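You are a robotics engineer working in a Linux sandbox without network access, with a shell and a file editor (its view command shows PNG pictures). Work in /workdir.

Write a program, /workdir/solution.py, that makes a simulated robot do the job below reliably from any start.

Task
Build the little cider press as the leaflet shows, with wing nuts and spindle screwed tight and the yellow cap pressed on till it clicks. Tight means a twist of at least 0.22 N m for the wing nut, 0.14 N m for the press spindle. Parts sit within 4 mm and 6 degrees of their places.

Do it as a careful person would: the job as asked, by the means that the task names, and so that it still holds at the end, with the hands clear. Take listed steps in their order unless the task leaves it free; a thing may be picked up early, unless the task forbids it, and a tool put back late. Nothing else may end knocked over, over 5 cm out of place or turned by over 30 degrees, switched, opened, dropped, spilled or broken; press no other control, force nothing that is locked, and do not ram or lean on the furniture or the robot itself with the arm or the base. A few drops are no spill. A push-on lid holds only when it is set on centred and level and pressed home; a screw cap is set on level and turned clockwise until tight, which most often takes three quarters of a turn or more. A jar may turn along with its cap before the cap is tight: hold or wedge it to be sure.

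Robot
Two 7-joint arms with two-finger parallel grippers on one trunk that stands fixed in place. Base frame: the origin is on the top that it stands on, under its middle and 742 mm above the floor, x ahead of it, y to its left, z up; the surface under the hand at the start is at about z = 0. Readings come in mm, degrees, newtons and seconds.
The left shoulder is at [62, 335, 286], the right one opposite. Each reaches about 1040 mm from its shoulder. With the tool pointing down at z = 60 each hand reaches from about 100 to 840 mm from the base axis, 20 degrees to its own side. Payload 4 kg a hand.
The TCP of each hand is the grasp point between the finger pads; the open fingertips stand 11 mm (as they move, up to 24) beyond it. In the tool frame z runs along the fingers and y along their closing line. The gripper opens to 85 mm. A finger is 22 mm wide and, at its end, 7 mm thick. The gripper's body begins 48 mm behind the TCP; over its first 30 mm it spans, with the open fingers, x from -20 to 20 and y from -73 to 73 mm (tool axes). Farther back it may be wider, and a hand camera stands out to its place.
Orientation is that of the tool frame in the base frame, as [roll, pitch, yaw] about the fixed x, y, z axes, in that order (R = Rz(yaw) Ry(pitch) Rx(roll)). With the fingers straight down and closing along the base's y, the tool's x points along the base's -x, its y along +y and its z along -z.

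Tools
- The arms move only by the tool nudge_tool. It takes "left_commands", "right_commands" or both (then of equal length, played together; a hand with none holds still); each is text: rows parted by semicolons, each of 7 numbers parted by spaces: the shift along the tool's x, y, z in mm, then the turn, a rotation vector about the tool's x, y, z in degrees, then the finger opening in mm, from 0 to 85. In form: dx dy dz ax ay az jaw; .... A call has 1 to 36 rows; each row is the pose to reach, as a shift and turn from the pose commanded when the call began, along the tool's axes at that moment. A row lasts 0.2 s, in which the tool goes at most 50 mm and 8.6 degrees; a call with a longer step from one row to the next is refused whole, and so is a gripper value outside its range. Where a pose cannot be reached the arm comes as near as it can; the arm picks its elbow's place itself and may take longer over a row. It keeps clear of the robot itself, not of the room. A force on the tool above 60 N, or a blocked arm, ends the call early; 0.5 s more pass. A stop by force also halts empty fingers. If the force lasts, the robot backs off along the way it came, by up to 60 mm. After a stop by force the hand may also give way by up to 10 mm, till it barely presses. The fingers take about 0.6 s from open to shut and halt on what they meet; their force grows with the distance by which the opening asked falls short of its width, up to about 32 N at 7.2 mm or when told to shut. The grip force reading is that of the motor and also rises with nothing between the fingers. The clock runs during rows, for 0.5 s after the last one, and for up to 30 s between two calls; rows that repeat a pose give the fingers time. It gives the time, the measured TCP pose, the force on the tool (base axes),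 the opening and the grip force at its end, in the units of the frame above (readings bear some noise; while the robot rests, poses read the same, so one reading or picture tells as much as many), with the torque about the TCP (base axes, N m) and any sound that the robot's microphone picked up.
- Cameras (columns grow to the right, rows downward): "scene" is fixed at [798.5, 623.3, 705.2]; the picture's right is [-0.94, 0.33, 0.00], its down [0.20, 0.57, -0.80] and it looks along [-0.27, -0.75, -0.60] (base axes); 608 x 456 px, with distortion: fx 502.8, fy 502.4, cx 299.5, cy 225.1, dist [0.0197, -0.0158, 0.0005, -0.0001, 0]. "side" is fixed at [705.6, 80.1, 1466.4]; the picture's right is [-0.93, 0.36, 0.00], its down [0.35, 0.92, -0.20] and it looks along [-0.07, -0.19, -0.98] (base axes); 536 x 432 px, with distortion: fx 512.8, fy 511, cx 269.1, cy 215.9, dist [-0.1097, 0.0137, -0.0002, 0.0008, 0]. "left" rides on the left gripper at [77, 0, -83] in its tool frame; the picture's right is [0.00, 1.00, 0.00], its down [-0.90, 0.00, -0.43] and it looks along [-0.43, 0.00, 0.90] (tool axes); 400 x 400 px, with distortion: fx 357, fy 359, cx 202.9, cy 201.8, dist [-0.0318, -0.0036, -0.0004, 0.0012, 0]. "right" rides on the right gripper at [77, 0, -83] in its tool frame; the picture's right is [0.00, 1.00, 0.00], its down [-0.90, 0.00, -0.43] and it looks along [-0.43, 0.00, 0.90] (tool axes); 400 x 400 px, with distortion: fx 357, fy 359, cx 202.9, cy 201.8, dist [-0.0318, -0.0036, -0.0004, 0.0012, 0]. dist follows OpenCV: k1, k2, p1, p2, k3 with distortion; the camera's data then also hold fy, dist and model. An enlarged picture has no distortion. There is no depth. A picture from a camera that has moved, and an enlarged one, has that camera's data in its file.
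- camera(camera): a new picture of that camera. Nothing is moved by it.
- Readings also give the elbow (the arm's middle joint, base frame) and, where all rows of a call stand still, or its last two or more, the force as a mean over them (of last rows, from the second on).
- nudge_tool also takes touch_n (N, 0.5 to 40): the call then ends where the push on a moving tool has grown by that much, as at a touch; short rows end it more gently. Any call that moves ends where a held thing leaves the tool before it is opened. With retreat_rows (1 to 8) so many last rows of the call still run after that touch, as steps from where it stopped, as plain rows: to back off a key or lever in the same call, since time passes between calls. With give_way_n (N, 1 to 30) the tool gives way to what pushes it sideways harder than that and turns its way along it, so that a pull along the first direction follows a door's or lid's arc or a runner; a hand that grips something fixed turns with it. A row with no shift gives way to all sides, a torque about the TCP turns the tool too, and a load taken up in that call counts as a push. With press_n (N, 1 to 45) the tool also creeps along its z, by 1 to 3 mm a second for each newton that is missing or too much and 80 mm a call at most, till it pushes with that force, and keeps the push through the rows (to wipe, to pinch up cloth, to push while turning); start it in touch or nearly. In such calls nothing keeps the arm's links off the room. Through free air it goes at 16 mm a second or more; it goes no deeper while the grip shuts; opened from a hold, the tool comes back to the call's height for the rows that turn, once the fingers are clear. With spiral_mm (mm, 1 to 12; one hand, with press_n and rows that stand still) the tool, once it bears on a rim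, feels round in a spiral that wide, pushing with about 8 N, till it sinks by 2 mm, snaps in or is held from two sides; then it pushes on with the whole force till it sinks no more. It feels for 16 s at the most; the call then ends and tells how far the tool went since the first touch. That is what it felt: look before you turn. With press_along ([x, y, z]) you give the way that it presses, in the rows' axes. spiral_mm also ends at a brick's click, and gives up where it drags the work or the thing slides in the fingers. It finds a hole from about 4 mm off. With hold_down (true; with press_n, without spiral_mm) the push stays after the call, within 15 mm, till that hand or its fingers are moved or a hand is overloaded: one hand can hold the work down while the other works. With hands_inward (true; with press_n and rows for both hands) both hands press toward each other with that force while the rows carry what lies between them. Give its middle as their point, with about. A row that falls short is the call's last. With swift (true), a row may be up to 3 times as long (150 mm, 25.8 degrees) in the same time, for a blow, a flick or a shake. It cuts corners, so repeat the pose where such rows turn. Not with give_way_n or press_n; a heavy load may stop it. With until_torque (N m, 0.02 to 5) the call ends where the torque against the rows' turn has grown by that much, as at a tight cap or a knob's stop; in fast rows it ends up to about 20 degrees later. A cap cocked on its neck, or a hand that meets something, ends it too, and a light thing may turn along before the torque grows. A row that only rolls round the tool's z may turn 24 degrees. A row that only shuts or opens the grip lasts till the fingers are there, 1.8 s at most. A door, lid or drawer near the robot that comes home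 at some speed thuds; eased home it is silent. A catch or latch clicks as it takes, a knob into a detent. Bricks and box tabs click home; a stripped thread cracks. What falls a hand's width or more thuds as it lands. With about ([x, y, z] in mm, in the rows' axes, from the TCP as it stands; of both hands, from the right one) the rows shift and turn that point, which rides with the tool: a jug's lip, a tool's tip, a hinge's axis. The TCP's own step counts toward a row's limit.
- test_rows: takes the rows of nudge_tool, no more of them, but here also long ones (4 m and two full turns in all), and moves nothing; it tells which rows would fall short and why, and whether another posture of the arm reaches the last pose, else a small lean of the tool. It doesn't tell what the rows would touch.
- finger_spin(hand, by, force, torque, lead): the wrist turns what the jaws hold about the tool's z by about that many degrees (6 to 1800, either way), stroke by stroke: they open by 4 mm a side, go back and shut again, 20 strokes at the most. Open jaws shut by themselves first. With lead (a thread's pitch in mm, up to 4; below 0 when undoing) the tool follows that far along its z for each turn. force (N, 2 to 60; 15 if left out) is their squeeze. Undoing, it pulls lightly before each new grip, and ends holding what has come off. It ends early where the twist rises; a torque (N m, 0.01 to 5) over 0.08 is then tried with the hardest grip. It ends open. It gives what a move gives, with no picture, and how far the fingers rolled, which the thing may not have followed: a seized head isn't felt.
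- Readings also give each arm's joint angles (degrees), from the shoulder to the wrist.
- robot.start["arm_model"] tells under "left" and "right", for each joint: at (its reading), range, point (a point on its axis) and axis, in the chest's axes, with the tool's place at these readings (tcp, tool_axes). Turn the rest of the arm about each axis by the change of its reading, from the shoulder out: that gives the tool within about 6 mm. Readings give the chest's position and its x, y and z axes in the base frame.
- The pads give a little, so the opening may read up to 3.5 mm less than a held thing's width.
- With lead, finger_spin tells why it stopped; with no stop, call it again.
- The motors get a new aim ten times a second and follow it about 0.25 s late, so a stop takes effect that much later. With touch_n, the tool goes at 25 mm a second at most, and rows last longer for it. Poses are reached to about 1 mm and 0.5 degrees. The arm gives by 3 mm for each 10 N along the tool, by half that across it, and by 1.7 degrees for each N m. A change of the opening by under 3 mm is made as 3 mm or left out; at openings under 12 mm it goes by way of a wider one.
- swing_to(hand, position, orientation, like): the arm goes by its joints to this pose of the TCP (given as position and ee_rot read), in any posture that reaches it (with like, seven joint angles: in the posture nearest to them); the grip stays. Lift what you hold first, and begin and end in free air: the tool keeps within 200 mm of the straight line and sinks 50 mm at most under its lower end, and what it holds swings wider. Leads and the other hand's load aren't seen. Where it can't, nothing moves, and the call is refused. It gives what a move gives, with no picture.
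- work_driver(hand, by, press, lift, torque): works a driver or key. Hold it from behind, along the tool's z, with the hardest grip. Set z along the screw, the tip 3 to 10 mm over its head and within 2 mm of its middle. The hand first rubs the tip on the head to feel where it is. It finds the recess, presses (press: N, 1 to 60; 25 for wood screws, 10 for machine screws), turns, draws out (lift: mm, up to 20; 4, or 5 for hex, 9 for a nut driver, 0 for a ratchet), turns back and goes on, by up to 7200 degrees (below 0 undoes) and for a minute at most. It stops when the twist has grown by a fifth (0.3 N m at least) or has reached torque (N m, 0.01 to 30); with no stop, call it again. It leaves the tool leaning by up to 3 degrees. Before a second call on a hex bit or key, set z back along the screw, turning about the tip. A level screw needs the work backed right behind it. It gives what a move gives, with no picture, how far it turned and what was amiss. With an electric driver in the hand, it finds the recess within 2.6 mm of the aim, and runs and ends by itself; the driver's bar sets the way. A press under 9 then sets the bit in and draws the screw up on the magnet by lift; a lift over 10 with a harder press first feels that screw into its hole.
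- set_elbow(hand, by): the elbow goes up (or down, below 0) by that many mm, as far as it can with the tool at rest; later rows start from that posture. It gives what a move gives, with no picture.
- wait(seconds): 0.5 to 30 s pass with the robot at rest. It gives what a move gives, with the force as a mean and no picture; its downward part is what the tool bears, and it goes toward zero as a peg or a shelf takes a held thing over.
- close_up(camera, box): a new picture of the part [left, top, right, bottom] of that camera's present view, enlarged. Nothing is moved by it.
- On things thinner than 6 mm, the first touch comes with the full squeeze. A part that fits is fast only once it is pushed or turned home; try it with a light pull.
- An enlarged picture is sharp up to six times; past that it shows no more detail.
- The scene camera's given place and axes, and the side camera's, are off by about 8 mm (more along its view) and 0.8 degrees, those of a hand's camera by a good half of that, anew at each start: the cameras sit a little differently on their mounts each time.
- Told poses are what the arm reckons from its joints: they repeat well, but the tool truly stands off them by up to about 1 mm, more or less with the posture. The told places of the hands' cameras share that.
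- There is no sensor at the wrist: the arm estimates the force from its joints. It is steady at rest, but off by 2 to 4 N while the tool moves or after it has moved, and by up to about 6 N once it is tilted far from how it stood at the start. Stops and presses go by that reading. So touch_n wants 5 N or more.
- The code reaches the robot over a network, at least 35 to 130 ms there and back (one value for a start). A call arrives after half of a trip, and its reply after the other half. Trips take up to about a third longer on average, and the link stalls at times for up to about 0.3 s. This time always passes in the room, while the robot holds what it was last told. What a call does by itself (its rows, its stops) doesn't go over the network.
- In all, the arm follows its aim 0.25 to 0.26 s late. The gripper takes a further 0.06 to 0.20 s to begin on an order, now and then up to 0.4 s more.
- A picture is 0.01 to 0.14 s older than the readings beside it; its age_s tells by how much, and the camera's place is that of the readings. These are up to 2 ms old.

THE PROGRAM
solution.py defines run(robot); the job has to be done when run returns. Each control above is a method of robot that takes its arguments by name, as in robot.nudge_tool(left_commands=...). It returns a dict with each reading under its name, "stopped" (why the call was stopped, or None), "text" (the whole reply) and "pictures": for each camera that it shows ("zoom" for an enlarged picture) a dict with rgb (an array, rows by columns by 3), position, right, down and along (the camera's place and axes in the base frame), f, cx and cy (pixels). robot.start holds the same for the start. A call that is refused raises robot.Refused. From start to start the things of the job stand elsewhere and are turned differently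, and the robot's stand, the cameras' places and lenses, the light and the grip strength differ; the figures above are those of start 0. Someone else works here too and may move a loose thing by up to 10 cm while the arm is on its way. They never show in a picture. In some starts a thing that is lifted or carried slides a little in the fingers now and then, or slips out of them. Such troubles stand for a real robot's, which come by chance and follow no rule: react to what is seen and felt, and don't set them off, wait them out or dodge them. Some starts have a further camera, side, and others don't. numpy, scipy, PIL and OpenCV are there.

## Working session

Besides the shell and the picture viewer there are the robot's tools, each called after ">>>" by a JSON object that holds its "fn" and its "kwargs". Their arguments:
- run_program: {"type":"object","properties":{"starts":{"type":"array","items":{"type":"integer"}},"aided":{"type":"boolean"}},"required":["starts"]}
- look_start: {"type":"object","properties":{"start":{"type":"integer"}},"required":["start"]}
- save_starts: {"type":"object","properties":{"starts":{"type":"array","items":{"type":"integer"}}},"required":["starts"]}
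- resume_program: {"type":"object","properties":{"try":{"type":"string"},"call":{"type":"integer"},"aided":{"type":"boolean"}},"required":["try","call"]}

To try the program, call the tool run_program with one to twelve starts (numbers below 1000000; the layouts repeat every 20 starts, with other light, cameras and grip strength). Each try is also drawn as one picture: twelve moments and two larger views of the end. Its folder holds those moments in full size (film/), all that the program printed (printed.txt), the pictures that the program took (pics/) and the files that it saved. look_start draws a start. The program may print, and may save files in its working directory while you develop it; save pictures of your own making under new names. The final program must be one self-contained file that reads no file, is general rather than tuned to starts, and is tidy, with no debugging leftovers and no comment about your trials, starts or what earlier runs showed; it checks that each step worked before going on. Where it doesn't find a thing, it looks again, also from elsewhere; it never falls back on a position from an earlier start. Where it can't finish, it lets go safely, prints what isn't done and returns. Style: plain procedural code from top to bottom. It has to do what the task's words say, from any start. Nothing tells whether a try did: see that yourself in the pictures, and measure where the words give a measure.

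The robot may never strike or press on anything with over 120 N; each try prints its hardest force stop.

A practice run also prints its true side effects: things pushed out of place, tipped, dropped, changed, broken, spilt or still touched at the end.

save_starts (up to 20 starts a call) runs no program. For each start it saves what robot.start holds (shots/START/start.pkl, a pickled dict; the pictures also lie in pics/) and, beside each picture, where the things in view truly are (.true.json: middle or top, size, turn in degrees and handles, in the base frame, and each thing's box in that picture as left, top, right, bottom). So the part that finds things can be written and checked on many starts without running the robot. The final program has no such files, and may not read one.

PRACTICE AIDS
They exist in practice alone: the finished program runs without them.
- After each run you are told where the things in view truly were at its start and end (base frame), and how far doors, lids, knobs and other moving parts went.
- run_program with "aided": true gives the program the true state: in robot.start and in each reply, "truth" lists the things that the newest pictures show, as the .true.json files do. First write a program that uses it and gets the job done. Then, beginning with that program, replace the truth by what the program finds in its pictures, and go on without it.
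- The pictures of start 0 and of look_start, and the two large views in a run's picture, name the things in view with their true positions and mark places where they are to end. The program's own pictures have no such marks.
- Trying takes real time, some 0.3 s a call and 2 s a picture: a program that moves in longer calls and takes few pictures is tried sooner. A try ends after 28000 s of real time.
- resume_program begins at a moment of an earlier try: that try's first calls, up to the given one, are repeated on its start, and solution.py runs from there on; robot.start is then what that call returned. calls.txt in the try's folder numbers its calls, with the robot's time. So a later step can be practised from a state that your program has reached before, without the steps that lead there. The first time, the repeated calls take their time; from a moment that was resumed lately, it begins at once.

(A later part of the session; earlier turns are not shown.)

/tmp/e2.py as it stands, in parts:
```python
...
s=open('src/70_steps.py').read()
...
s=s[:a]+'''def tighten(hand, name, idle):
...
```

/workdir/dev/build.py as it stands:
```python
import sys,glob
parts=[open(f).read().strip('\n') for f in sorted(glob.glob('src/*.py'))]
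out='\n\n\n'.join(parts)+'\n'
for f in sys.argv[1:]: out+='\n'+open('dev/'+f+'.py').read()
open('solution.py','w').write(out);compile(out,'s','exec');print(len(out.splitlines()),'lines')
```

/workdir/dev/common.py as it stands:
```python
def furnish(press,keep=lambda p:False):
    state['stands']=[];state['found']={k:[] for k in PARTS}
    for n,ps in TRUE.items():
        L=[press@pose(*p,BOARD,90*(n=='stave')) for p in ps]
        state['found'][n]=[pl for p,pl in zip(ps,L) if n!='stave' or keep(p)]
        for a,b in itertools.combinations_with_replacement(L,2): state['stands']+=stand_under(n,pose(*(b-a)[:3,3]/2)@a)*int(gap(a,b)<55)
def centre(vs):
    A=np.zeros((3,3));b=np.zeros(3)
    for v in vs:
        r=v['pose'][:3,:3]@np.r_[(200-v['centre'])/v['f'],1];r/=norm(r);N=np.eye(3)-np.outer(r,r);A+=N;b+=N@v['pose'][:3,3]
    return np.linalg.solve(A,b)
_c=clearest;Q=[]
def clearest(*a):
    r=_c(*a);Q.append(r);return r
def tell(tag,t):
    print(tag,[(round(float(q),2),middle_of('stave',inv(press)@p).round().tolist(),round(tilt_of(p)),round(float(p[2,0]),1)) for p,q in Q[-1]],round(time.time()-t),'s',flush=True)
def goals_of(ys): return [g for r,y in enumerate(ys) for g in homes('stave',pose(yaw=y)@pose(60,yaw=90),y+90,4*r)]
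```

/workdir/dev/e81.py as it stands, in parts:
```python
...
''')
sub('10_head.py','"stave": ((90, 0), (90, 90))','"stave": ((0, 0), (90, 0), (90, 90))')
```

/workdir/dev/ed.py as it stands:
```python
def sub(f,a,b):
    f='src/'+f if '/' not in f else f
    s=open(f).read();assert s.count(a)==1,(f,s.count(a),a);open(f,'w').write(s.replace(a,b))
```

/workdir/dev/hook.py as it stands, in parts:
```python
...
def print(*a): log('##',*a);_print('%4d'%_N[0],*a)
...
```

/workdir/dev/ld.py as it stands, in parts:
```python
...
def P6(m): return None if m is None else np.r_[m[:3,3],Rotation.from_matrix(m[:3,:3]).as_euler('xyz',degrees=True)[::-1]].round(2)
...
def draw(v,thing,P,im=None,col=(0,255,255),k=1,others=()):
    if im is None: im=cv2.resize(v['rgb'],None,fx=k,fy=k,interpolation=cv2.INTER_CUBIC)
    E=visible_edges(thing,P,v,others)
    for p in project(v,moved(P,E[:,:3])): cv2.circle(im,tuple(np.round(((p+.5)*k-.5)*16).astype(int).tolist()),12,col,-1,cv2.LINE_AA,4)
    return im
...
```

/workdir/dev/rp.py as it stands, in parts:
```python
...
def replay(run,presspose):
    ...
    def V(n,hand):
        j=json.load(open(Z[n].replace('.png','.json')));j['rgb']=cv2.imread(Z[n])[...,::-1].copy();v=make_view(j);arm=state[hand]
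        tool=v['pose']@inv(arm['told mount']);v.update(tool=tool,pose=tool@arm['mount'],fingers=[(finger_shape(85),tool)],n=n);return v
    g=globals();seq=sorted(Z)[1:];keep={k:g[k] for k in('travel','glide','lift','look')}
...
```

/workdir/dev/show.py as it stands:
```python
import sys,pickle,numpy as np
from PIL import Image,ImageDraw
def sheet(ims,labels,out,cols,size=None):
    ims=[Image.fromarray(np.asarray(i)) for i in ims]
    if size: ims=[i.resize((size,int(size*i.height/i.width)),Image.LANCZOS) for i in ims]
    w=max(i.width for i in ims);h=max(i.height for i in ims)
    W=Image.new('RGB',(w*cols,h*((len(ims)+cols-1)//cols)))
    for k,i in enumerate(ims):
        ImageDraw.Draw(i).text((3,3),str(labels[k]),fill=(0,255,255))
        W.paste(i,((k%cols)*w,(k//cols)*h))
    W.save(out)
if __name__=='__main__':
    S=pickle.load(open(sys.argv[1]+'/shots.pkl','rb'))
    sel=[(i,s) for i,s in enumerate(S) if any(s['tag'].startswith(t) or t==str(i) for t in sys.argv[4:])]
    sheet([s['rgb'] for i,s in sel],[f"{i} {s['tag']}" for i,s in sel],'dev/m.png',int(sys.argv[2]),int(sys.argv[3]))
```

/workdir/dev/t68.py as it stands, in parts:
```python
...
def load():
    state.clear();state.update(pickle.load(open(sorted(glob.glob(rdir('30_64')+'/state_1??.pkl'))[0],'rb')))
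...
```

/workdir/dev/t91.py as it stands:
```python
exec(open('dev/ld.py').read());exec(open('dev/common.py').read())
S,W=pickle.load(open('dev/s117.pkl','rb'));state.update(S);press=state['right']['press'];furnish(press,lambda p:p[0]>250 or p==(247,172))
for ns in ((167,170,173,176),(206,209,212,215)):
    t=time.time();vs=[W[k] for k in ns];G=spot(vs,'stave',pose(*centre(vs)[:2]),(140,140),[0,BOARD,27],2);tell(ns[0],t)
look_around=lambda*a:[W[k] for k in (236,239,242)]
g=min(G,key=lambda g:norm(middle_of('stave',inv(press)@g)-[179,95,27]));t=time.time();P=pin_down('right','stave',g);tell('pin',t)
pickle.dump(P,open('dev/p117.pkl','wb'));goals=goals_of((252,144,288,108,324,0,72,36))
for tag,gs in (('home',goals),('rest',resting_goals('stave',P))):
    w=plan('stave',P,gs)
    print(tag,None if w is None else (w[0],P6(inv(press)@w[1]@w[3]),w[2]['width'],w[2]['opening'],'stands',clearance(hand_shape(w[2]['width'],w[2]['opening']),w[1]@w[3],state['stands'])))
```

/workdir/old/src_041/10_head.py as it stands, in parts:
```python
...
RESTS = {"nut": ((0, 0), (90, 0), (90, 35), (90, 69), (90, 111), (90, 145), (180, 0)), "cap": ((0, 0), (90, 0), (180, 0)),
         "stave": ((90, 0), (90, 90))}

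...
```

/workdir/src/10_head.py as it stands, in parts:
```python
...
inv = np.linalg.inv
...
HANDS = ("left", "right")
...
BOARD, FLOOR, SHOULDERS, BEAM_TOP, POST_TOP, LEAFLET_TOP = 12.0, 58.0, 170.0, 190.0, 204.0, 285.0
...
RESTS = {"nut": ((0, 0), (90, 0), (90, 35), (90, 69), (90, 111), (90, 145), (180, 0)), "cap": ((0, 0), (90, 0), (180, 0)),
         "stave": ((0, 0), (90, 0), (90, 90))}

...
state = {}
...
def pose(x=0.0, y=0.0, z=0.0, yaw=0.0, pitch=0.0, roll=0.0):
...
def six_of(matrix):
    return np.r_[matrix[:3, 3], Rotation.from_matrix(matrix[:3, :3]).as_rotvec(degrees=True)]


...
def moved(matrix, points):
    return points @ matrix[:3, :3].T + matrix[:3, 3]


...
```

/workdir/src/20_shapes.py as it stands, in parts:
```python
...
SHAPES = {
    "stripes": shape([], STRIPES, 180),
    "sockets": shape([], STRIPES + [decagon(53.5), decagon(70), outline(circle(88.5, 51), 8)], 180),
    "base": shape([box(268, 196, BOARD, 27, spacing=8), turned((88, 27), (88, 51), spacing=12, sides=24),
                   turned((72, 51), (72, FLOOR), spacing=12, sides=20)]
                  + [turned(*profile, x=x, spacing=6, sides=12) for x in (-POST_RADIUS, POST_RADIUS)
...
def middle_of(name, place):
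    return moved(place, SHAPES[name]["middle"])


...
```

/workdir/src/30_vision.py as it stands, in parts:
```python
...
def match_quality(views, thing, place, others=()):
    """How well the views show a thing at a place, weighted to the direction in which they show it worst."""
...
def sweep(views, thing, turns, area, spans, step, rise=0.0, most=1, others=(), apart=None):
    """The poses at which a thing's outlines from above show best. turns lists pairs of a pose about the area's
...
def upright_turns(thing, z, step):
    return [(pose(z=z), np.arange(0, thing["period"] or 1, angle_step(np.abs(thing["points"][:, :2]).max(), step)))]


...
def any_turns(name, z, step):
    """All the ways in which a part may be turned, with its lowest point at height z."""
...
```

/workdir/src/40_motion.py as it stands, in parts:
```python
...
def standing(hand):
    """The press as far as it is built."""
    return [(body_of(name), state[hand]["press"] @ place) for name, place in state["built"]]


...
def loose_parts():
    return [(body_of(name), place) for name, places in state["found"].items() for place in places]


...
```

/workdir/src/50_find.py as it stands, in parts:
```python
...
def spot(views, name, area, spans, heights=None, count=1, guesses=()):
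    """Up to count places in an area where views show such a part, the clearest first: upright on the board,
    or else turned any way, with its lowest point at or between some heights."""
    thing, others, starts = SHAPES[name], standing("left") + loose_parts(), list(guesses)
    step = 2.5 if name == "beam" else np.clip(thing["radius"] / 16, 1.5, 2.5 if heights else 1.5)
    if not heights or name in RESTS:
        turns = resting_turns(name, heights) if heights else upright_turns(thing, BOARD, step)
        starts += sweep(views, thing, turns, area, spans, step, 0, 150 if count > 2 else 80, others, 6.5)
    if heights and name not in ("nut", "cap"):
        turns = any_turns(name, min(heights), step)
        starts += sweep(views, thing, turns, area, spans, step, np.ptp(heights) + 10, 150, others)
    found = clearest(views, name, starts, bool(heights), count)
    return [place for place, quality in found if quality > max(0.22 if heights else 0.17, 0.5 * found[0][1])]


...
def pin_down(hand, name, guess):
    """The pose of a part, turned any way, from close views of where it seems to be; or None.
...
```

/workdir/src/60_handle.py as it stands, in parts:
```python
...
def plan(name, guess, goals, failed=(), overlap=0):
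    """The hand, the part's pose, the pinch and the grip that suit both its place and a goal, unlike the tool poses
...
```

```bash
cd /workdir && cat src/70_steps.py; sed -n 50,125p src/20_shapes.py
```

```text
# ---------------------------------------------------------------- making a part fast
# Each of these takes the hand that let the part go and the part's home, and gives its place in the press's frame.

def see_home(hand, name, home):
    """Looks whether a part that only has to be put in its place is home."""
    press, radius = state[hand]["press"], SHAPES[name]["radius"] + 10
    goal = press @ home
    middle = middle_of(name, goal) + [0, 0, SHAPES[name]["height"] / 5]
    for count in (0, 3) if name in ("stave", "handle") else (2, 3):
        views = look_around(hand, middle, radius, count, 10) if count else [look(hand, middle, radius)]
        place = locate(views, hand, name, goal, -2, PARTS[name]["mouth"] / 2 + 5) if views else None
        if place is not None and np.abs(six_of(inv(raised(goal, -0.7)) @ place)).max() < 3.7:
            return inv(press) @ pose(*place[:2, 3], goal[2, 3], yaw_of(place))
    raise Trouble(f"the {name} is not home")


def roll(hand, angle, jaw, **options):
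    """Turns the tool about its own axis, clockwise from above."""
    start, count = state[hand]["aim"], int(abs(angle) / 23) + 1
    return send(hand, [start @ pose(yaw=angle * (k + 1) / count) for k in range(count)], jaw, **options)


def tighten(hand, name, idle):
    """Grips a seated part and turns it on in small steps. Tells whether the twist rose to one of the thread's limits,
    or so far that the part prises the fingers open, which takes about 0.3 N m on the spindle's square."""
    arm, thread, readings = state[hand], THREADS[name], []
    set_jaw(hand, 0)
    width, narrowest = thread["seated"][0], arm["width"]
    for _ in range(24) if holds(hand, width) else ():
        send(hand, [arm["aim"] @ pose(yaw=2)] + [arm["aim"] @ pose(yaw=4)] * 3)
        readings.append(arm["torque"][2] - idle)
        narrowest = min(narrowest, arm["width"])
        if arm["width"] > max(width, narrowest) + 1.5 or any(
                len(readings) >= count and np.mean(readings[-count:]) >= mean for count, mean in thread["limits"]):
            return True
    return False


def spin_down(hand, name, height):
    """Turns a part that stands so high on its thread in fast half turns, till the twist rises or it must be down.
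    Gives the twists that were read while it ran free."""
    arm, thread, idle = state[hand], THREADS[name], []
    (width, opening, _), (x, y, z) = thread["loose"], arm["aim"][:3, 3] - [0, 0, max(0, height)]
    while True:
        set_jaw(hand, 0)
        angle = wrist_turn(hand, arm["aim"]) + 90
        height -= angle / 360 * thread["lead"]
        if not holds(hand, width) or roll(hand, angle, 0, until_torque=thread["alarm"])["stopped"] or height < -0.6:
            return idle
        idle.append(arm["torque"][2])
        set_jaw(hand, opening)
        roll(hand, -180, opening)
        glide(hand, downward(x, y, z + max(0, height), heading(arm["aim"])))


def screw_down(hand, name, home):
    """Screws a nut or the spindle from the start of its thread down to its seat, grips it anew and tightens it."""
    hand = use(nearest_hand(state[hand]["press"] @ home))
    arm, thing, thread = state[hand], SHAPES[name], THREADS[name]
    goal, idle, stage = arm["press"] @ home, [0.0], "loose"
    for _ in range(12):
        travel(hand, downward(*goal[:2, 3], goal[2, 3] + thing["height"] + 60, azimuth(hand, goal) + 60), thread["loose"][1])
        view = look(hand, middle_of(name, goal) + [0, 0, 5 + thing["height"] / 5], thing["radius"] + 10)
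        place = locate([view], hand, name, goal, -1, 12)
        if place is None or gap(place, goal) > 2.5 or tilt_of(place) > 6:
            raise Trouble(f"the {name} is not on its thread")
        height, top = place[2, 3] - goal[2, 3], moved(place, np.array([0, 0, 0.85 * thing["height"]]))
        stage = stage if height < 2 else "loose"
        if stage == "tight":
            return inv(arm["press"]) @ pose(*top[:2], goal[2, 3], yaw_of(place))
        width, opening, hold = thread[stage]
        tools = [downward(*top[:2], goal[2, 3] + max(0, height) + hold + fingertips(width), yaw_of(place) + yaw)
                 for yaw in range(0, 360, thing["period"])]
        tool = min(tools, key=lambda tool: abs(wrist_turn(hand, tool) - 30))
        glide(hand, raised(tool, 25), opening)
        there = feel(hand, tool)
        if there and stage == "loose":
            idle += spin_down(hand, name, height)
            stage = "seated"
        elif there:
            stage = "tight" if tighten(hand, name, np.median(idle)) else "loose"
        let_go(hand, opening, 30)
    raise Failure(f"the {name} does not come tight")


def clicked():
    return "snap" in state["sounds"] or "click" in state["sounds"]


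def press_on(hand, name, home):
    """Pushes the cap down with the shut fingertips, step by step, till it clicks; it may have done so as it was set on."""
    hand = use(nearest_hand(state[hand]["press"] @ home))
    arm, thing = state[hand], SHAPES[name]
    goal = arm["press"] @ home
    for pushes in itertools.count():
        travel(hand, downward(*goal[:2, 3], goal[2, 3] + thing["height"] + 70, azimuth(hand, goal)), 48)
        place = locate([look(hand, middle_of(name, goal), thing["radius"] + 10)], hand, name, goal, -1, 8)
        if place is None or gap(place, goal) > 2.5:
            raise Trouble(f"the {name} is not on the spindle")
        if clicked():
            return home
        if pushes == 2:
            raise Failure(f"the {name} did not click")
        target = downward(*place[:2, 3], goal[2, 3] + thing["height"] + fingertips(0), heading(arm["aim"]))
        glide(hand, raised(target, 25), 0)
        glide(hand, raised(target, 10))
        idle = arm["force"][2]
        feel(hand, raised(target, -10), 6)
        for _ in range(30):
            push = [raised(arm["aim"], -depth) for depth in (1, 2, 2, 2)]
            if clicked() or arm["force"][2] - idle > 50 or send(hand, push)["stopped"]:
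                break
        lift(hand, arm["pose"][2, 3] - arm["aim"][2, 3] + 40)


# ---------------------------------------------------------------- the job

def homes(name, centre, yaw=0.0, cost=0.0):
    """The goals at which a part is home on the upright through a pose, at all the yaws that serve."""
    period = 30 if name == "nut" else SHAPES[name]["period"] or 30
    return [(cost, pose(*centre[:2, 3], PARTS[name]["home"], yaw + turn)) for turn in range(0, 360, period)]


def mount(name, goals, make_fast=see_home):
    """Fetches a part, sets it in at one of the goals and makes it fast. Gives its place in the press's frame."""
    failed = []
    for _ in range(14):
        try:
            for hand in HANDS:
                set_down(hand, goals)
            guess = whereabouts(name)
            if guess is None:
                break
            hand = fetch(name, guess, goals, failed)
            arm = state[hand]
            goal = best_goal(hand, name, arm["pinch"], arm["grip"], goals)[1]
            if goal is None:
                raise Trouble(f"the {name} needs another grip")
            state["sounds"] = ""
            insert(hand, goal)
            place = make_fast(hand, name, inv(arm["press"]) @ goal)
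            state.update(trail=None, built=state["built"] + [(name, place)])
            return place
        except Trouble as trouble:
            print(f"Trying again: {trouble}.")
    raise Failure(f"the {name} could not be mounted")


def build():
    centre = np.eye(4)
    find_press()
    survey()
    sockets = [pose(yaw=yaw) @ pose(STAVE_RADIUS, yaw=90) for yaw in (180, 216, 252, 144, 288, 108, 324, 0, 72, 36)]
    while sockets:
        goals = [goal for rank, socket in enumerate(sockets) for goal in homes("stave", socket, yaw_of(socket), 4 * rank)]
        stave = mount("stave", goals)
        sockets = [socket for socket in sockets if gap(socket, stave) > 10]
    mount("hoop", homes("hoop", centre))
    plate = mount("plate", homes("plate", centre))
    mount("block", homes("block", plate))
    beam = mount("beam", homes("beam", centre))
    for post in (pose(-POST_RADIUS), pose(POST_RADIUS)):
        mount("nut", homes("nut", post), screw_down)
    spindle = mount("spindle", homes("spindle", beam), screw_down)
    mount("handle", homes("handle", spindle, wrapped(yaw_of(spindle), 90)))
    mount("cap", homes("cap", spindle), press_on)


def run(robot):
    begin(robot)
    try:
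        build()
    except (Failure, robot.Refused) as trouble:
        print(f"Stopped: {trouble}.")
    for step, hand in itertools.product((set_down, park), HANDS):
        try:
            step(hand)
        except (Trouble, robot.Refused) as trouble:
            print(f"The {hand} hand could not clear up: {trouble}.")
    built = [name for name, _ in state["built"]]
    undone = [f"{name} ({built.count(name)} of {part['count']} mounted)"
              for name, part in PARTS.items() if built.count(name) < part["count"]]
    print("Not done: " + ", ".join(undone) + "." if undone else "The press is built.")
def shape(solids, marks=(), period=0):
    """period is the turn after which it looks the same, 0 for a round thing."""
    edges = np.vstack([*marks] + [part["edges"] for part in solids])
    points = np.vstack([edges[:, :3]] + [part["corners"] for part in solids])
    middle = (points.min(axis=0) + points.max(axis=0)) / 2
    points = points[np.unique(np.floor(points / 2.5), axis=0, return_index=True)[1]]
    return {"solids": solids, "edges": edges, "points": points, "period": period,
            "height": 2 * middle[2], "middle": middle, "radius": norm(points - middle, axis=1).max()}


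def wing(side):
    profile = (9, 3.2), (19.5, 8.2), (21.8, 20.7), (16, 22.7), (9, 11.7)
    return solid([[side * x, y, z] for x, z in profile for y in (-1.7, 1.7)], 2)


def decagon(apothem):
    return outline(circle(apothem / np.cos(np.pi / 10), FLOOR - 0.3, sides=10, start=18), 8)


RIM = oblong(860, 320, BOARD, y=50)
STRIPES = [outline(oblong(80, 2.45, FLOOR, y=15 * k), 8) for k in range(-2, 3)]
SHAPES = {
    "stripes": shape([], STRIPES, 180),
    "sockets": shape([], STRIPES + [decagon(53.5), decagon(70), outline(circle(88.5, 51), 8)], 180),
    "base": shape([box(268, 196, BOARD, 27, spacing=8), turned((88, 27), (88, 51), spacing=12, sides=24),
                   turned((72, 51), (72, FLOOR), spacing=12, sides=20)]
                  + [turned(*profile, x=x, spacing=6, sides=12) for x in (-POST_RADIUS, POST_RADIUS)
                     for profile in (((8, 27), (8, SHOULDERS)), ((5, SHOULDERS), (5, POST_TOP)))]),
    "table": shape([box(3000, 3000, -50, 0, spacing=3000), solid(np.r_[RIM - [0, 0, BOARD + 50], RIM], 3000)]),
    "leaflet's space": shape([solid(np.r_[oblong(640, 300, 0, y=-280), oblong(640, 215, 285, y=-322)], 40)],
                             [line((-320, -130 - 0.3 * z, z), (320, -130 - 0.3 * z, z), 30) for z in range(45, 286, 60)]
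                             + [line((-320, y, 285), (320, y, 285), 40) for y in range(-415, -215, 40)]),
    "leaflet": shape([], [outline(np.array([[210, 0, 2], [-210, 0, 2], [-210, -143, 265], [210, -143, 265]]), 8)]),
    "leaflet's wall": shape([solid([[x, y, z] for x in (-212, 212) for y, z in ((2, 0), (-143, 270), (-160, 0))], 15)],
                            [line((-212, -0.53 * z, z), (212, -0.53 * z, z), 25) for z in range(30, 270, 40)]),
    "stave": shape([solid(np.vstack([oblong(29.4, width, z) for width, z in ((8, 0), (12, 2), (12, 103), (8, 105))]), 4)],
                   period=180),
    "stave's stand": shape([box(44, 30, 0, 15, spacing=8)]),
    "hoop": shape([turned((75, 0), (71.5, 23), spacing=6)], [outline(circle(57.8, 23), 6)]),
    "hoop's wall": shape([solid(moved(pose(yaw=yaw), np.r_[oblong(14, 34, 0, 65), oblong(14, 34, 23, 65)]), 9)
                          for yaw in range(0, 360, 30)]),
    "plate": shape([turned((52, 0), (52, 14), spacing=5), turned((8, 14), (8, 54), (5, 58))]),
    "block": shape([box(68, 40, 0, 53.5, spacing=5), turned((15, 53.5), (15, 55.5))], period=180),
    "beam": shape([box(256, 34, 0, 20, spacing=6)],
                  [outline(circle(r, 20, x)) for r, x in ((5.35, -POST_RADIUS), (6.75, 0), (5.35, POST_RADIUS))], 180),
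    "nut": shape([turned((10, 0), (10, 12)), wing(1), wing(-1)], [outline(circle(5.3, 12))], 180),
    "spindle": shape([turned((6, 0), (6, 55.5)), turned((15.9, 55.5), (15.9, 71.5)), box(11.8, 11.8, 71.5, 85.7, spacing=2),
                      turned((4, 85.7), (4, 94.2), (2.8, 95.4))], period=90),
    "spindle's stand": shape([turned((18, 0), (18, 40), spacing=8)]),
    "handle": shape([box(31.4, 23.4, 0, 14, spacing=2.5), box(58, 13, 3, 11, 45, spacing=6), box(58, 13, 3, 11, -45, spacing=6)],
                    [outline(oblong(13.4, 13.4, 14), 2.5)], 180),
    "cap": shape([turned((11, 0), (11, 14), (6.3, 17.3), (3, 18))]),
}


def body_of(name):
    """The shape that a part has as an obstacle."""
    return SHAPES.get(name + "'s wall", SHAPES[name])


def middle_of(name, place):
    return moved(place, SHAPES[name]["middle"])


def upended(name, place):
    return place @ pose(z=SHAPES[name]["height"], roll=180)


def lowest(name, place):
    return moved(place, SHAPES[name]["points"])[:, 2].min()


def fingertips(width):
    """How far the fingertips stand beyond the TCP at this opening."""
    return -32.6 + np.sqrt(57.0 ** 2 - (width / 2 - 5.6) ** 2)
```

```bash
cd /workdir && sed -n 165,219p src/30_vision.py; sed -n 1,22p src/50_find.py; cat dev/t92.py; cat dev/t93.py
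```

```text
    volume = np.zeros((needed[-1] + 1, 12, len(ys), len(xs)), np.int16)
    for k in needed:
        volume[k] = level_field(views, moved(area, np.dstack(np.broadcast_arrays(xs[None], ys[:, None], low + k * layer))), others)
    best, choice, tried = np.full((levels, rows, columns), -999, np.float32), np.zeros((levels, rows, columns), int), []
    for (base, yaws), groups in zip(turns, outlines):
        for yaw in yaws if all(map(len, groups)) else ():
            means = []
            for group in groups:
                cells = np.c_[moved(pose(yaw=yaw), group[:, :3])[:, :2] / step + margin, (group[:, 2] - low) / layer,
                              (group[:, 3] + yaw) / 15]
                total = np.zeros(best.shape, np.int16)
                for column, row, k, direction in np.round(cells).astype(int).tolist():
                    total += volume[k:k + levels, direction % 12, row:row + rows, column:column + columns]
                means.append(total / np.float32(len(group) + 2))
            score = 3 * np.minimum(*means) + means[0] + means[1]
            choice[score > best] = len(tried)
            np.maximum(best, score, out=best)
            tried.append(pose(yaw=yaw) @ base)
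    found, spacing = [], min(apart or max(9, thing["radius"] / 4), spans[0] / 3)
    for _ in range(most if tried else 0):
        level, row, column = np.unravel_index(best.argmax(), best.shape)
        found.append(area @ pose(xs[column + margin], ys[row + margin], level * layer) @ tried[choice[level, row, column]])
        cv2.circle(best[level], (int(column), int(row)), int(spacing / step), -999, -1)
    return found


def angle_step(reach, step):
    return np.clip(np.degrees(1.5 * step / reach), 1, 15)


def upright_turns(thing, z, step):
    return [(pose(z=z), np.arange(0, thing["period"] or 1, angle_step(np.abs(thing["points"][:, :2]).max(), step)))]


def resting_turns(name, heights):
    """The ways in which a part can rest on something flat at these heights."""
    thing, step = SHAPES[name], 3 if name == "stave" else 6
    bases = [pose(pitch=tilt) @ pose(yaw=spin) for tilt, spin in RESTS[name]]
    return [(raised(base, z - lowest(name, base)), np.arange(0, 360 if abs(base[2, 2]) < 0.5 else thing["period"] or 1, step))
            for base in bases for z in heights]


def any_turns(name, z, step):
    """All the ways in which a part may be turned, with its lowest point at height z."""
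    thing, turns = SHAPES[name], []
    on_end = pose(pitch=90 * (name in ("beam", "handle"))) @ pose(*-thing["middle"])
    girth = np.abs(moved(on_end, thing["points"])[:, :2]).max()
    spins = np.linspace(0, thing["period"], 2 * int(thing["period"] / angle_step(girth, step) / 3) or 1, endpoint=False)
    pitch = 90 / round(90 / max(2.5, angle_step(thing["radius"], step)))
    for tilt in np.arange(0, 90.1 if name in REVERSIBLE else 180.1, pitch):
        yaws = np.linspace(0, 360, int(360 * np.sin(np.radians(tilt)) / pitch) + 1, endpoint=False)
        for spin in spins:
            base = pose(pitch=tilt) @ pose(yaw=spin) @ on_end
            turns.append((raised(base, z - lowest(name, base)), yaws))
    return turns
# ---------------------------------------------------------------- finding the press

def redness(rgb):
    red, green, blue = np.moveaxis(rgb.astype(np.float32) + 12, 2, 0)
    return (red > 1.9 * green) & (green < 1.35 * blue)


def press_guesses():
    """Places where the fixed cameras show something like the press's red base, the likeliest first."""
    guesses, thing = [], SHAPES["sockets"]
    for name in ("scene", "side"):
        if name in state["robot"].start["pictures"]:
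            picture = state["robot"].camera(camera=name)["pictures"][name]
            lens = np.array([[picture["f"], 0, picture["cx"]], [0, picture.get("fy", picture["f"]), picture["cy"]], [0, 0, 1]])
            view = make_view(dict(picture, rgb=cv2.undistort(picture["rgb"], lens, np.array(picture.get("dist", [0] * 5), float))))
            view["slant"] = 4
            for place in sweep([view], thing, upright_turns(thing, 0, 3), pose(450), (450, 450), 3, most=4):
                ring = project(view, moved(place, np.vstack([circle(radius, FLOOR) for radius in (25, 45, 78)])))
                red = sample(redness(view["rgb"]).astype(np.float32), ring[None]).mean()
                guesses.append((match_quality([view], thing, place) + 0.5 * red, place))
    guesses = [place for _, place in sorted(guesses, key=lambda guess: -guess[0])]
    return guesses[:3] + [pose(450, y) for y in (0, -200, 200)]
exec(open('dev/rp.py').read());exec(open('dev/common.py').read())
V=replay('41_119',pose(455,-145,0,-90));press=state['left']['press'];furnish(press)
state['built']+=[('stave',pose(yaw=y)@pose(60,0,38,90)) for y in (180,252)]
W={k:V(k,'left') for k in (278,281,284,287,290,293,296,317,320,323,336,339,342,345)};pickle.dump((dict(state),W),open('dev/s119.pkl','wb'))
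tops={round(moved(place,part["corners"])[:,2].max()) for thing,place in standing('left') for part in thing["solids"]};print(tops)
for ns in ((287,290,293,296),(336,339,342,345)):
    t=time.time();G=spot([W[k] for k in ns],'stave',press,(135,100),[t for t in tops if t>30],2);tell(ns[0],t)
exec(open('dev/ld.py').read());exec(open('dev/common.py').read())
S,W=pickle.load(open('dev/s119.pkl','rb'));state.update(S);press=state['left']['press'];T=SHAPES['stave'];O=standing('left')+loose_parts();ims=[]
for ns in ((287,290,293,296),(336,339,342,345)):
    vs=[W[k] for k in ns];t=time.time()
    st=sweep(vs,T,upright_turns(T,58,2.5),press,(135,100),2.5,0,30,O,6.5)
    R=[(fit(vs,T,s,(3,3,3,6,6,6),(3,2,1.2),O),k) for k,s in enumerate(st)];R.sort(key=lambda r:-r[0][1])
    for (p,q),k in R[:4]: print(ns[0],k,round(q,2),P6(inv(press)@p),is_possible('stave',p),clearance(T,p,fixed_things('left')))
    ims+=[draw(v,T,R[0][0][0],others=O,k=1) for v in vs]
vs=[W[k] for k in (278,281,284)];p,q=fit(vs,T,R[0][0][0],(3,3,3,6,6,6),(3,2,1.2),O);print(P6(inv(press)@p),q)
ims+=[draw(v,T,p,others=O) for v in vs]
sheet(ims,range(11),'dev/m.png',4)
```

```bash
cd /workdir && ls runs | tail -14; cat runs/*41*start119/printed.txt; echo ----; cat runs/*41*start117/printed.txt; (time timeout 250 python3 dev/t94.py) 2>&1 | tail -20
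```

```text
039_start101
040_start101
041_start101
041_start112
041_start113
041_start114
041_start115
041_start116
041_start117
041_start118
041_start119
041_start120
041_start121
041_start122
Trying again: the stave slipped out of the fingers.
Trying again: the stave slipped out of the fingers.
Trying again: the stave slipped out of the fingers.
Looking whether it fell into its place: the stave slipped out of the fingers.
Trying again: the stave is not home.
Trying again: the stave slipped out of the fingers.
Trying again: the stave slipped out of the fingers.
Trying again: the stave lies where the fingers cannot get at it.
Trying again: the stave lies where the fingers cannot get at it.
Trying again: the stave lies where the fingers cannot get at it.
Trying again: the stave lies where the fingers cannot get at it.
Trying again: the stave lies where the fingers cannot get at it.
Trying again: the stave lies where the fingers cannot get at it.
Trying again: the stave lies where the fingers cannot get at it.
Trying again: the stave lies where the fingers cannot get at it.
Trying again: the stave lies where the fingers cannot get at it.
Trying again: the stave lies where the fingers cannot get at it.
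Trying again: the stave lies where the fingers cannot get at it.
Trying again: the stave lies where the fingers cannot get at it.
Trying again: the stave lies where the fingers cannot get at it.
Trying again: the stave lies where the fingers cannot get at it.
Stopped: the stave could not be mounted.
Not done: stave (9 of 10 mounted), hoop (0 of 1 mounted), plate (0 of 1 mounted), block (0 of 1 mounted), beam (0 of 1 mounted), nut (0 of 2 mounted), spindle (0 of 1 mounted), handle (0 of 1 mounted), cap (0 of 1 mounted).
----
Trying again: the stave slipped out of the fingers.
Stopped: the stave could not be mounted.
Not done: stave (9 of 10 mounted), hoop (0 of 1 mounted), plate (0 of 1 mounted), block (0 of 1 mounted), beam (0 of 1 mounted), nut (0 of 2 mounted), spindle (0 of 1 mounted), handle (0 of 1 mounted), cap (0 of 1 mounted).
0.27 [-37.91   3.49  61.6  124.7    0.28   0.19]
0.27 [-35.09  -1.45  59.15 113.44   0.32  -0.36]
0.25 [-38.98   3.68  57.56 122.51   0.92  -0.56]
(287, 290, 293, 296) 0.33 [-38.85   4.79  61.52 125.84  -0.45  -0.53] True
[(0, [-42.0, -0.0, 102.0]), (1, [-50.0, -2.0, 102.0]), (4, [-35.0, -0.0, 117.0]), (24, [-30.0, 2.0, 117.0]), (27, [-48.0, 2.0, 88.0])]
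(336, 339, 342, 345) 0.36 [-37.44   4.54  65.43 121.01  -0.2   -0.16] True
[(6, [-38.0, 2.0, 117.0]), (7, [-32.0, 5.0, 117.0]), (16, [-42.0, -0.0, 102.0]), (29, [-50.0, -0.0, 102.0])]
(317, 320, 323) 0.29 [-39.43   4.77  62.18 121.79  -0.61   0.05] True

real	0m1.836s
user	0m1.940s
sys	0m0.080s
```

```bash
cd /workdir && cat > dev/t95.py <<'E'
exec(open('dev/ld.py').read());exec(open('dev/common.py').read())
S,W=pickle.load(open('dev/s119.pkl','rb'));state.update(S);press=state['left']['press'];T=SHAPES['stave'];O=standing('left')+loose_parts();ims=[]
P=pickle.load(open('dev/p119.pkl','rb'))
for ns in ((278,281,284),(287,290,293,296),(336,339,342,345)):
    vs=[W[k] for k in ns];t=time.time()
    st=sweep(vs,T,any_turns('stave',52,2.0),pose(*middle_of('stave',P)[:2]),(12,12),2.0,12,30,O)
    R=clearest(vs,'stave',st+[P],True,2)
    for p,q in R: print(ns,round(q,2),P6(inv(press)@p),round(time.time()-t))
    ims+=[draw(v,T,R[0][0],others=O) for v in vs]
sheet(ims,range(11),'dev/m.png',4)
E
timeout 200 python3 dev/t95.py; sed -n 270,350p runs/041_start119/calls.txt | cut -c1-110 | grep -v nudge | head -40
```

```text
(278, 281, 284) 0.3 [-37.68   4.25  63.1  126.95   0.3   -0.51] 6
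(278, 281, 284) -0.0 [-68.89 -20.69  56.17  99.57  11.28  28.26] 6
(287, 290, 293, 296) 0.37 [-38.77   5.41  61.89 127.14  -0.64  -0.76] 6
(336, 339, 342, 345) 0.39 [-38.23   4.71  66.32 120.59  -0.68   0.28] 6
274 503.2 s wait
275 503.4 s close_up
277 507.3 s wait
278 507.4 s close_up
280 513.0 s wait
281 513.2 s close_up
283 518.8 s wait
284 518.9 s close_up
286 521.7 s wait
287 521.8 s close_up
289 526.2 s wait
290 526.3 s close_up
292 530.9 s wait
293 531.0 s close_up
295 535.4 s wait
296 535.5 s close_up
298 567.3 s wait
299 567.4 s close_up
301 571.8 s wait
302 571.9 s close_up
304 577.0 s wait
305 577.1 s close_up
307 586.2 s wait
308 586.3 s close_up
310 591.9 s wait
311 592.0 s close_up
313 597.6 s wait
314 597.7 s close_up
316 631.7 s wait
317 631.8 s close_up
319 637.4 s wait
320 637.5 s close_up
322 643.1 s wait
323 643.2 s close_up
325 650.2 s wait
326 650.3 s close_up
329 657.1 s wait
330 657.2 s close_up
332 661.6 s wait
333 661.7 s close_up
```

View /workdir/dev/m.png

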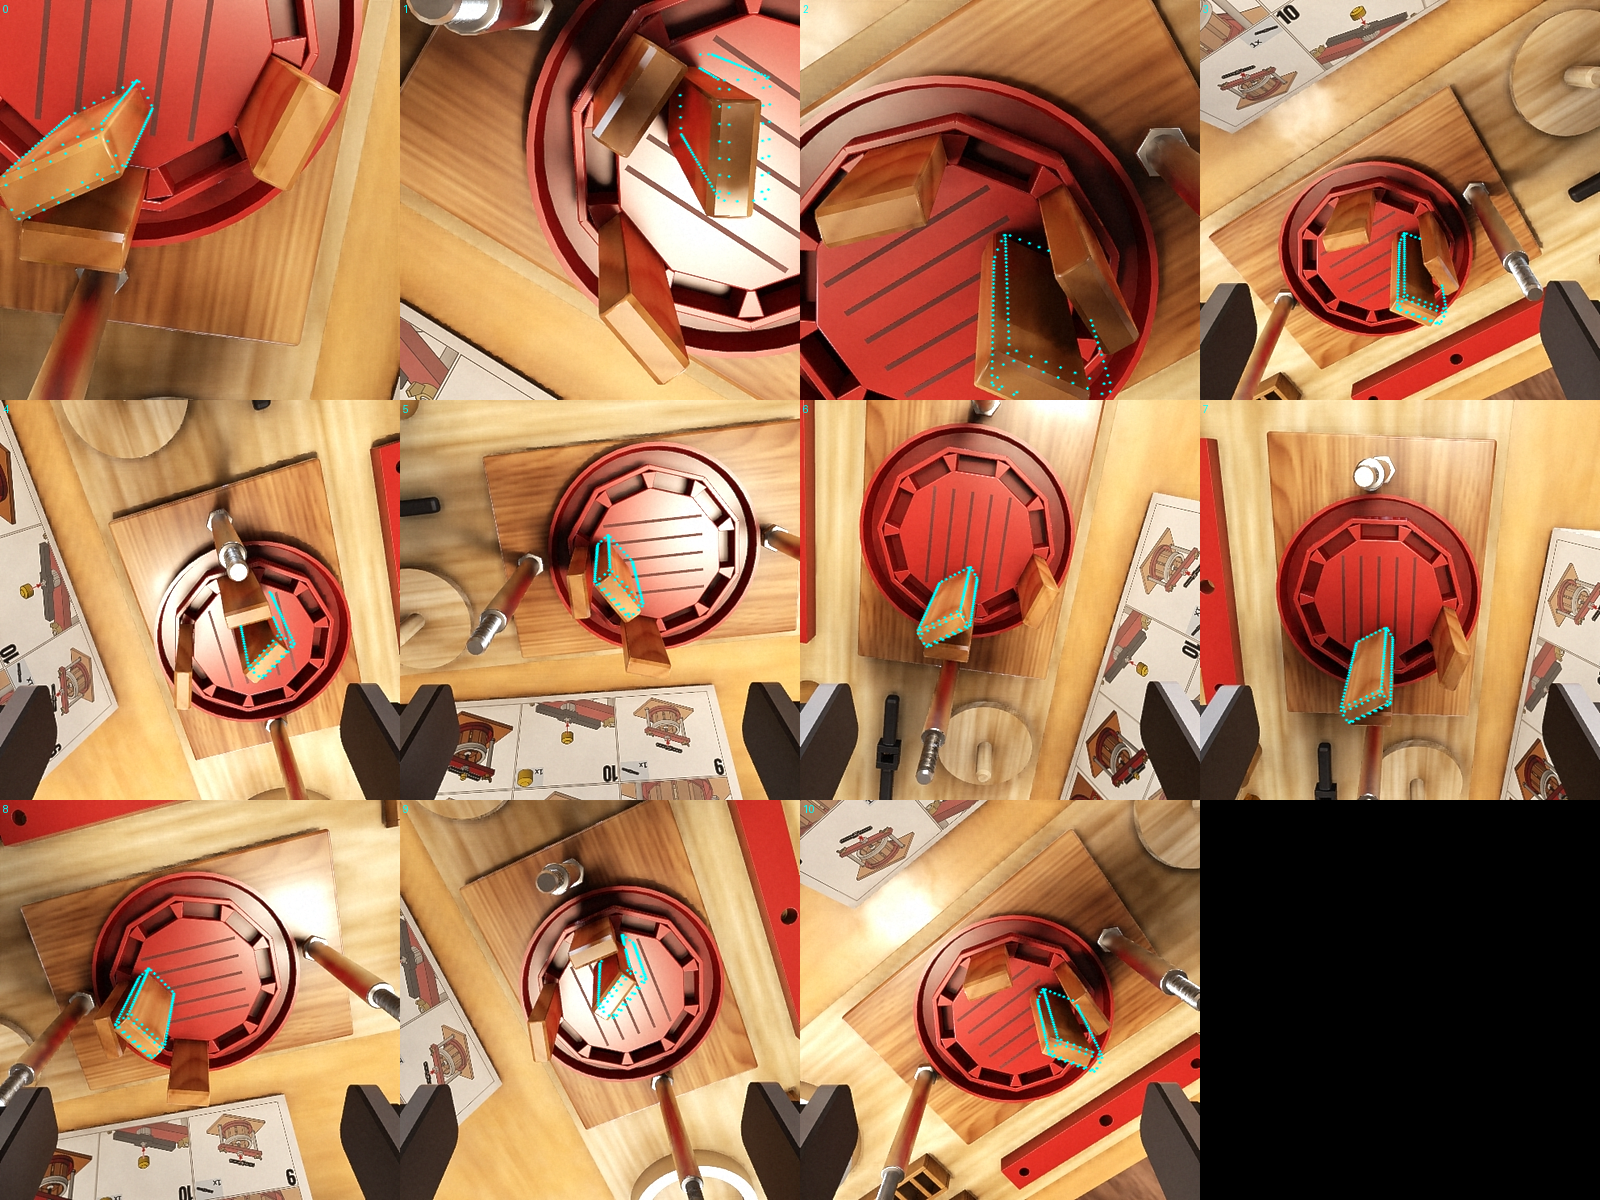

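```bash
cd /workdir && cat dev/rp.py; cat > dev/t96.py <<'E'
exec(open('dev/rp.py').read());exec(open('dev/common.py').read())
V=replay('41_119',pose(455,-145,0,-90));T=SHAPES['stave']
for h in HANDS:
    press=state[h]['press'];print(h,P6(press),six_of(inv(state[h]['told mount'])@state[h]['mount']).round(2))
    for k in (278,281,284,287,290,293,296):
        v=V(k,h);print(k,round(match_quality([v],SHAPES['stripes'],press),2),end='; ')
    print()
W={k:V(k,'right') for k in (278,281,284,287,290,293,296,317,320,323,336,339,342,345)}
press=state['right']['press'];furnish(press);state['built']+=[('stave',pose(yaw=y)@pose(60,0,38,90)) for y in (180,252)]
pickle.dump((dict(state),W),open('dev/s119r.pkl','wb'))
P=pickle.load(open('dev/p119.pkl','rb'))
for ns in ((278,281,284),(287,290,293,296),(336,339,342,345)):
    R=clearest([W[k] for k in ns],'stave',[P],True,1);print(ns,round(R[0][1],2),P6(inv(press)@R[0][0]))
E
timeout 250 python3 dev/t96.py
```

```text
# offline replay of a clean run's pictures
exec(open('dev/ld.py').read())
import json,os
def replay(run,presspose):
    d=rdir(run);calls=[l.split() for l in open(d+'/calls.txt')];cam=[int(c[0]) for c in calls if c[3] in('camera','close_up')]
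    P=sorted(glob.glob(d+'/pics/*.png'),key=lambda p:int(re.search(r'/(\d+)_',p.split('pics')[1])[1]))[-len(cam):]
    Z={n:p for n,p in zip(cam,P) if 'zoom' in p}
    st=pickle.load(open('runs/030_start63/state.pkl','rb'));state.clear();state.update(st)
    def V(n,hand):
        j=json.load(open(Z[n].replace('.png','.json')));j['rgb']=cv2.imread(Z[n])[...,::-1].copy();v=make_view(j);arm=state[hand]
        tool=v['pose']@inv(arm['told mount']);v.update(tool=tool,pose=tool@arm['mount'],fingers=[(finger_shape(85),tool)],n=n);return v
    g=globals();seq=sorted(Z)[1:];keep={k:g[k] for k in('travel','glide','lift','look')}
    g.update(travel=lambda*a,**k:0,glide=lambda*a,**k:0,lift=lambda*a,**k:0,look=lambda h,*a:V(seq.pop(0),h))
    first=nearest_hand(presspose)
    for h in (first,other_hand(first)):
        state[h].update(mount=state[h]['told mount'],press=presspose);print(h,calibrate(h),P6(state[h]['press']))
    g.update(keep)
    state.update(built=[('base',np.eye(4))],shunned=[('table',np.eye(4))],found={k:[] for k in PARTS},stands=[],trail=None)
    return V
right True [ 453.15 -144.08    0.    -90.24    0.      0.  ]
left True [ 453.53 -145.76    0.    -90.19    0.      0.  ]
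left [ 453.53 -145.76    0.    -90.19    0.      0.  ] [-1.91  2.16  0.64  0.35 -0.01 -0.57]
278 0.03; 281 0.01; 284 0.03; 287 -0.1; 290 -0.02; 293 0.14; 296 0.1; 
right [ 453.15 -144.08    0.    -90.24    0.      0.  ] [ 0.57 -1.5   2.86  0.37  0.09  0.63]
278 0.62; 281 0.72; 284 0.25; 287 0.23; 290 0.2; 293 0.52; 296 0.44; 
(278, 281, 284) 0.84 [-33.79   2.51  57.35 122.73   0.24  -0.29]
(287, 290, 293, 296) 0.71 [-34.12   2.58  56.7  123.68   0.17  -0.27]
(336, 339, 342, 345) 0.74 [-34.92   2.88  55.94 122.42  -0.13  -0.15]
```

```bash
cd /workdir && cat > dev/t97.py <<'E'
exec(open('dev/ld.py').read());exec(open('dev/common.py').read())
S,W=pickle.load(open('dev/s119r.pkl','rb'));state.update(S);press=state['left']['press']=state['right']['press']
tops={round(moved(place,part["corners"])[:,2].max()) for thing,place in standing('left') for part in thing["solids"]};print(tops)
for ns in ((287,290,293,296),(336,339,342,345)):
    t=time.time();G=spot([W[k] for k in ns],'stave',press,(135,100),[t for t in tops if t>30],2);tell(ns[0],t)
look_around=lambda*a:[W[k] for k in (278,281,284)]
t=time.time();P=pin_down('right','stave',G[0]);tell('pin',t);print(P6(inv(press)@P))
goals=goals_of((216,144,288,108,324,0,72,36))
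w=plan('stave',P,goals)
print(None if w is None else (w[0],P6(inv(press)@w[1]@w[3]),w[2]['width'],w[2]['opening']))
E
(timeout 280 python3 dev/t97.py > /tmp/t97.txt 2>&1 &) ; timeout 280 python3 dev/t80.py src; cat /tmp/t97.txt
```

```text
right True [ 456.28 -145.53    0.    -90.06    0.      0.  ]
left True [ 455.08 -143.89    0.    -89.99    0.      0.  ]
35_79 601 [(0.29, [370.0, -332.0, 32.0], 0.5), (0.27, [245.0, -194.0, 5.0], 0.1)]
35_79 613 [(0.4, [526.0, 46.0, 20.0], 0.2), (0.3, [768.0, -66.0, 3.0], -0.0)]
35_79 625 [(0.33, [67.0, -269.0, 32.0], 0.1), (0.25, [66.0, -273.0, 6.0], 0.1)]
35_79 655 [(0.46, [414.0, -23.0, 37.0], 0.1), (0.41, [511.0, 10.0, 18.0], -0.2)]
35_79 401 [(0.46, [541.0, -228.0, 36.0], 0.1), (0.36, [559.0, -461.0, 29.0], 0.0)]
35_79 431 [(0.29, [565.0, -388.0, 36.0], 0.1), (0.27, [765.0, -457.0, 3.0], 0.0)]
35_79 366 [(0.28, [247.0, -194.0, 4.0], 0.1), (0.27, [368.0, -333.0, 21.0], -0.4)]
right True [ 456.3  -144.82    0.    -89.88    0.      0.  ]
left True [ 454.74 -144.79    0.    -90.21    0.      0.  ]
37_100 456 [(0.45, [563.0, -412.0, 21.0], -0.1), (0.33, [559.0, -460.0, 30.0], 0.1)]
37_100 486 [(0.34, [766.0, -581.0, 8.0], -0.2), (0.2, [477.0, -444.0, 26.0], 0.4)]
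37_100 498 [(0.39, [376.0, -226.0, 43.0], -0.2), (0.26, [425.0, -435.0, 18.0], 0.1)]
on press [np.float64(2.0)] 34 s
{170, 204, 143, 51, 58, 27}
287 [(0.72, [-35.0, 2.0, 109.0], 1, -0.0), (0.3, [-3.0, -22.0, 74.0], 92, -1.0)] 34 s
336 [(0.3, [8.0, 0.0, 61.0], 84, -0.2), (0.22, [0.0, -13.0, 73.0], 90, -0.9)] 32 s
pin [(0.23, [8.0, -0.0, 63.0], 87, -0.3)] 2 s
Traceback (most recent call last):
  File "/workdir/dev/t97.py", line 7, in <module>
    t=time.time();P=pin_down('right','stave',G[0]);tell('pin',t);print(P6(inv(press)@P))
                                                                          ~~~~~~~~~~^~
ValueError: matmul: Input operand 1 does not have enough dimensions (has 0, gufunc core with signature (n?,k),(k,m?)->(n?,m?) requires 1)
```

```bash
cd /workdir && cat > dev/e82.py <<'E'
from ed import sub
sub('10_head.py','"stave": ((0, 0), (90, 0), (90, 90))','"stave": ((90, 0), (90, 90))')
sub('50_find.py','''    if heights and name not in ("nut", "cap"):
''','''    if heights and name == "stave":
        starts += sweep(views, thing, upright_turns(thing, min(max(heights), FLOOR), step), area, spans, step, 0, 30, others, 6.5)
    if heights and name not in ("nut", "cap"):
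''')
E
PYTHONPATH=dev python3 dev/e82.py; (timeout 200 python3 dev/t91.py > /tmp/t91.txt 2>&1 &) ; timeout 200 python3 dev/t97.py; cat /tmp/t91.txt
```

```text
{170, 204, 143, 51, 58, 27}
287 [(0.72, [-35.0, 2.0, 109.0], 1, -0.0), (0.3, [-3.0, -22.0, 74.0], 92, -1.0)] 37 s
336 [(0.74, [-35.0, 3.0, 108.0], 0, 0.0), (0.3, [8.0, 0.0, 61.0], 84, -0.2)] 34 s
pin [(0.83, [-34.0, 3.0, 110.0], 0, -0.0)] 4 s
[-34.14   2.57  58.   122.65   0.     0.  ]
('left', array([-34.14,   2.57, 174.62,  32.65,   0.  , 180.  ]), 30, 46)
167 [(0.66, [179.0, 96.0, 26.0], 91, -1.0), (0.33, [135.0, 312.0, 16.0], 89, -1.0)] 20 s
206 [(0.57, [179.0, 96.0, 26.0], 90, -1.0), (0.45, [75.0, 161.0, 35.0], 78, -0.2)] 19 s
pin [(0.47, [179.0, 95.0, 27.0], 90, -1.0)] 3 s
home ('right', array([179.96, 154.91,  39.33,  88.66,  49.94, 179.17]), 12, 21, 'stands', np.float64(-2.6090197502031103))
rest ('right', array([179.96, 154.91,  39.33,  88.66,  49.94, 179.17]), 12, 21, 'stands', np.float64(-2.6090197502031103))
```

```bash
cd /workdir && python3 dev/build.py && cp solution.py old/clean_042.py && cp -r src old/src_042 && python3 -c "
import ast;s=open('solution.py').read();ast.parse(s);print(len(s.splitlines()))" && diff old/clean_041.py solution.py; grep -nE "open\(|pickle|truth|savez|imwrite" solution.py; python3 -m pyflakes solution.py 2>&1 | head
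```

```text
1703 lines
1703
229c229
<     "stave's stand": shape([box(44, 46, 0, 15, spacing=8)]),
---
>     "stave's stand": shape([box(44, 30, 0, 15, spacing=8)]),
1018c1018
<     thing, others = SHAPES[name], standing("left") + loose_parts() + stand_under(name, start)
---
>     thing, others = SHAPES[name], standing("left") + loose_parts() + (stand_under(name, start) or state["stands"])
1057a1058,1059
>     if heights and name == "stave":
>         starts += sweep(views, thing, upright_turns(thing, min(max(heights), FLOOR), step), area, spans, step, 0, 30, others, 6.5)
1095c1097,1098
<         state["stands"] += [stand for place in state["found"][name] for stand in stand_under(name, place)]
---
>         for place, other in itertools.combinations_with_replacement(state["found"][name], 2):
>             state["stands"] += stand_under(name, pose(*(other - place)[:3, 3] / 2) @ place) * int(gap(place, other) < 55)
python3.13: No module named pyflakes
```

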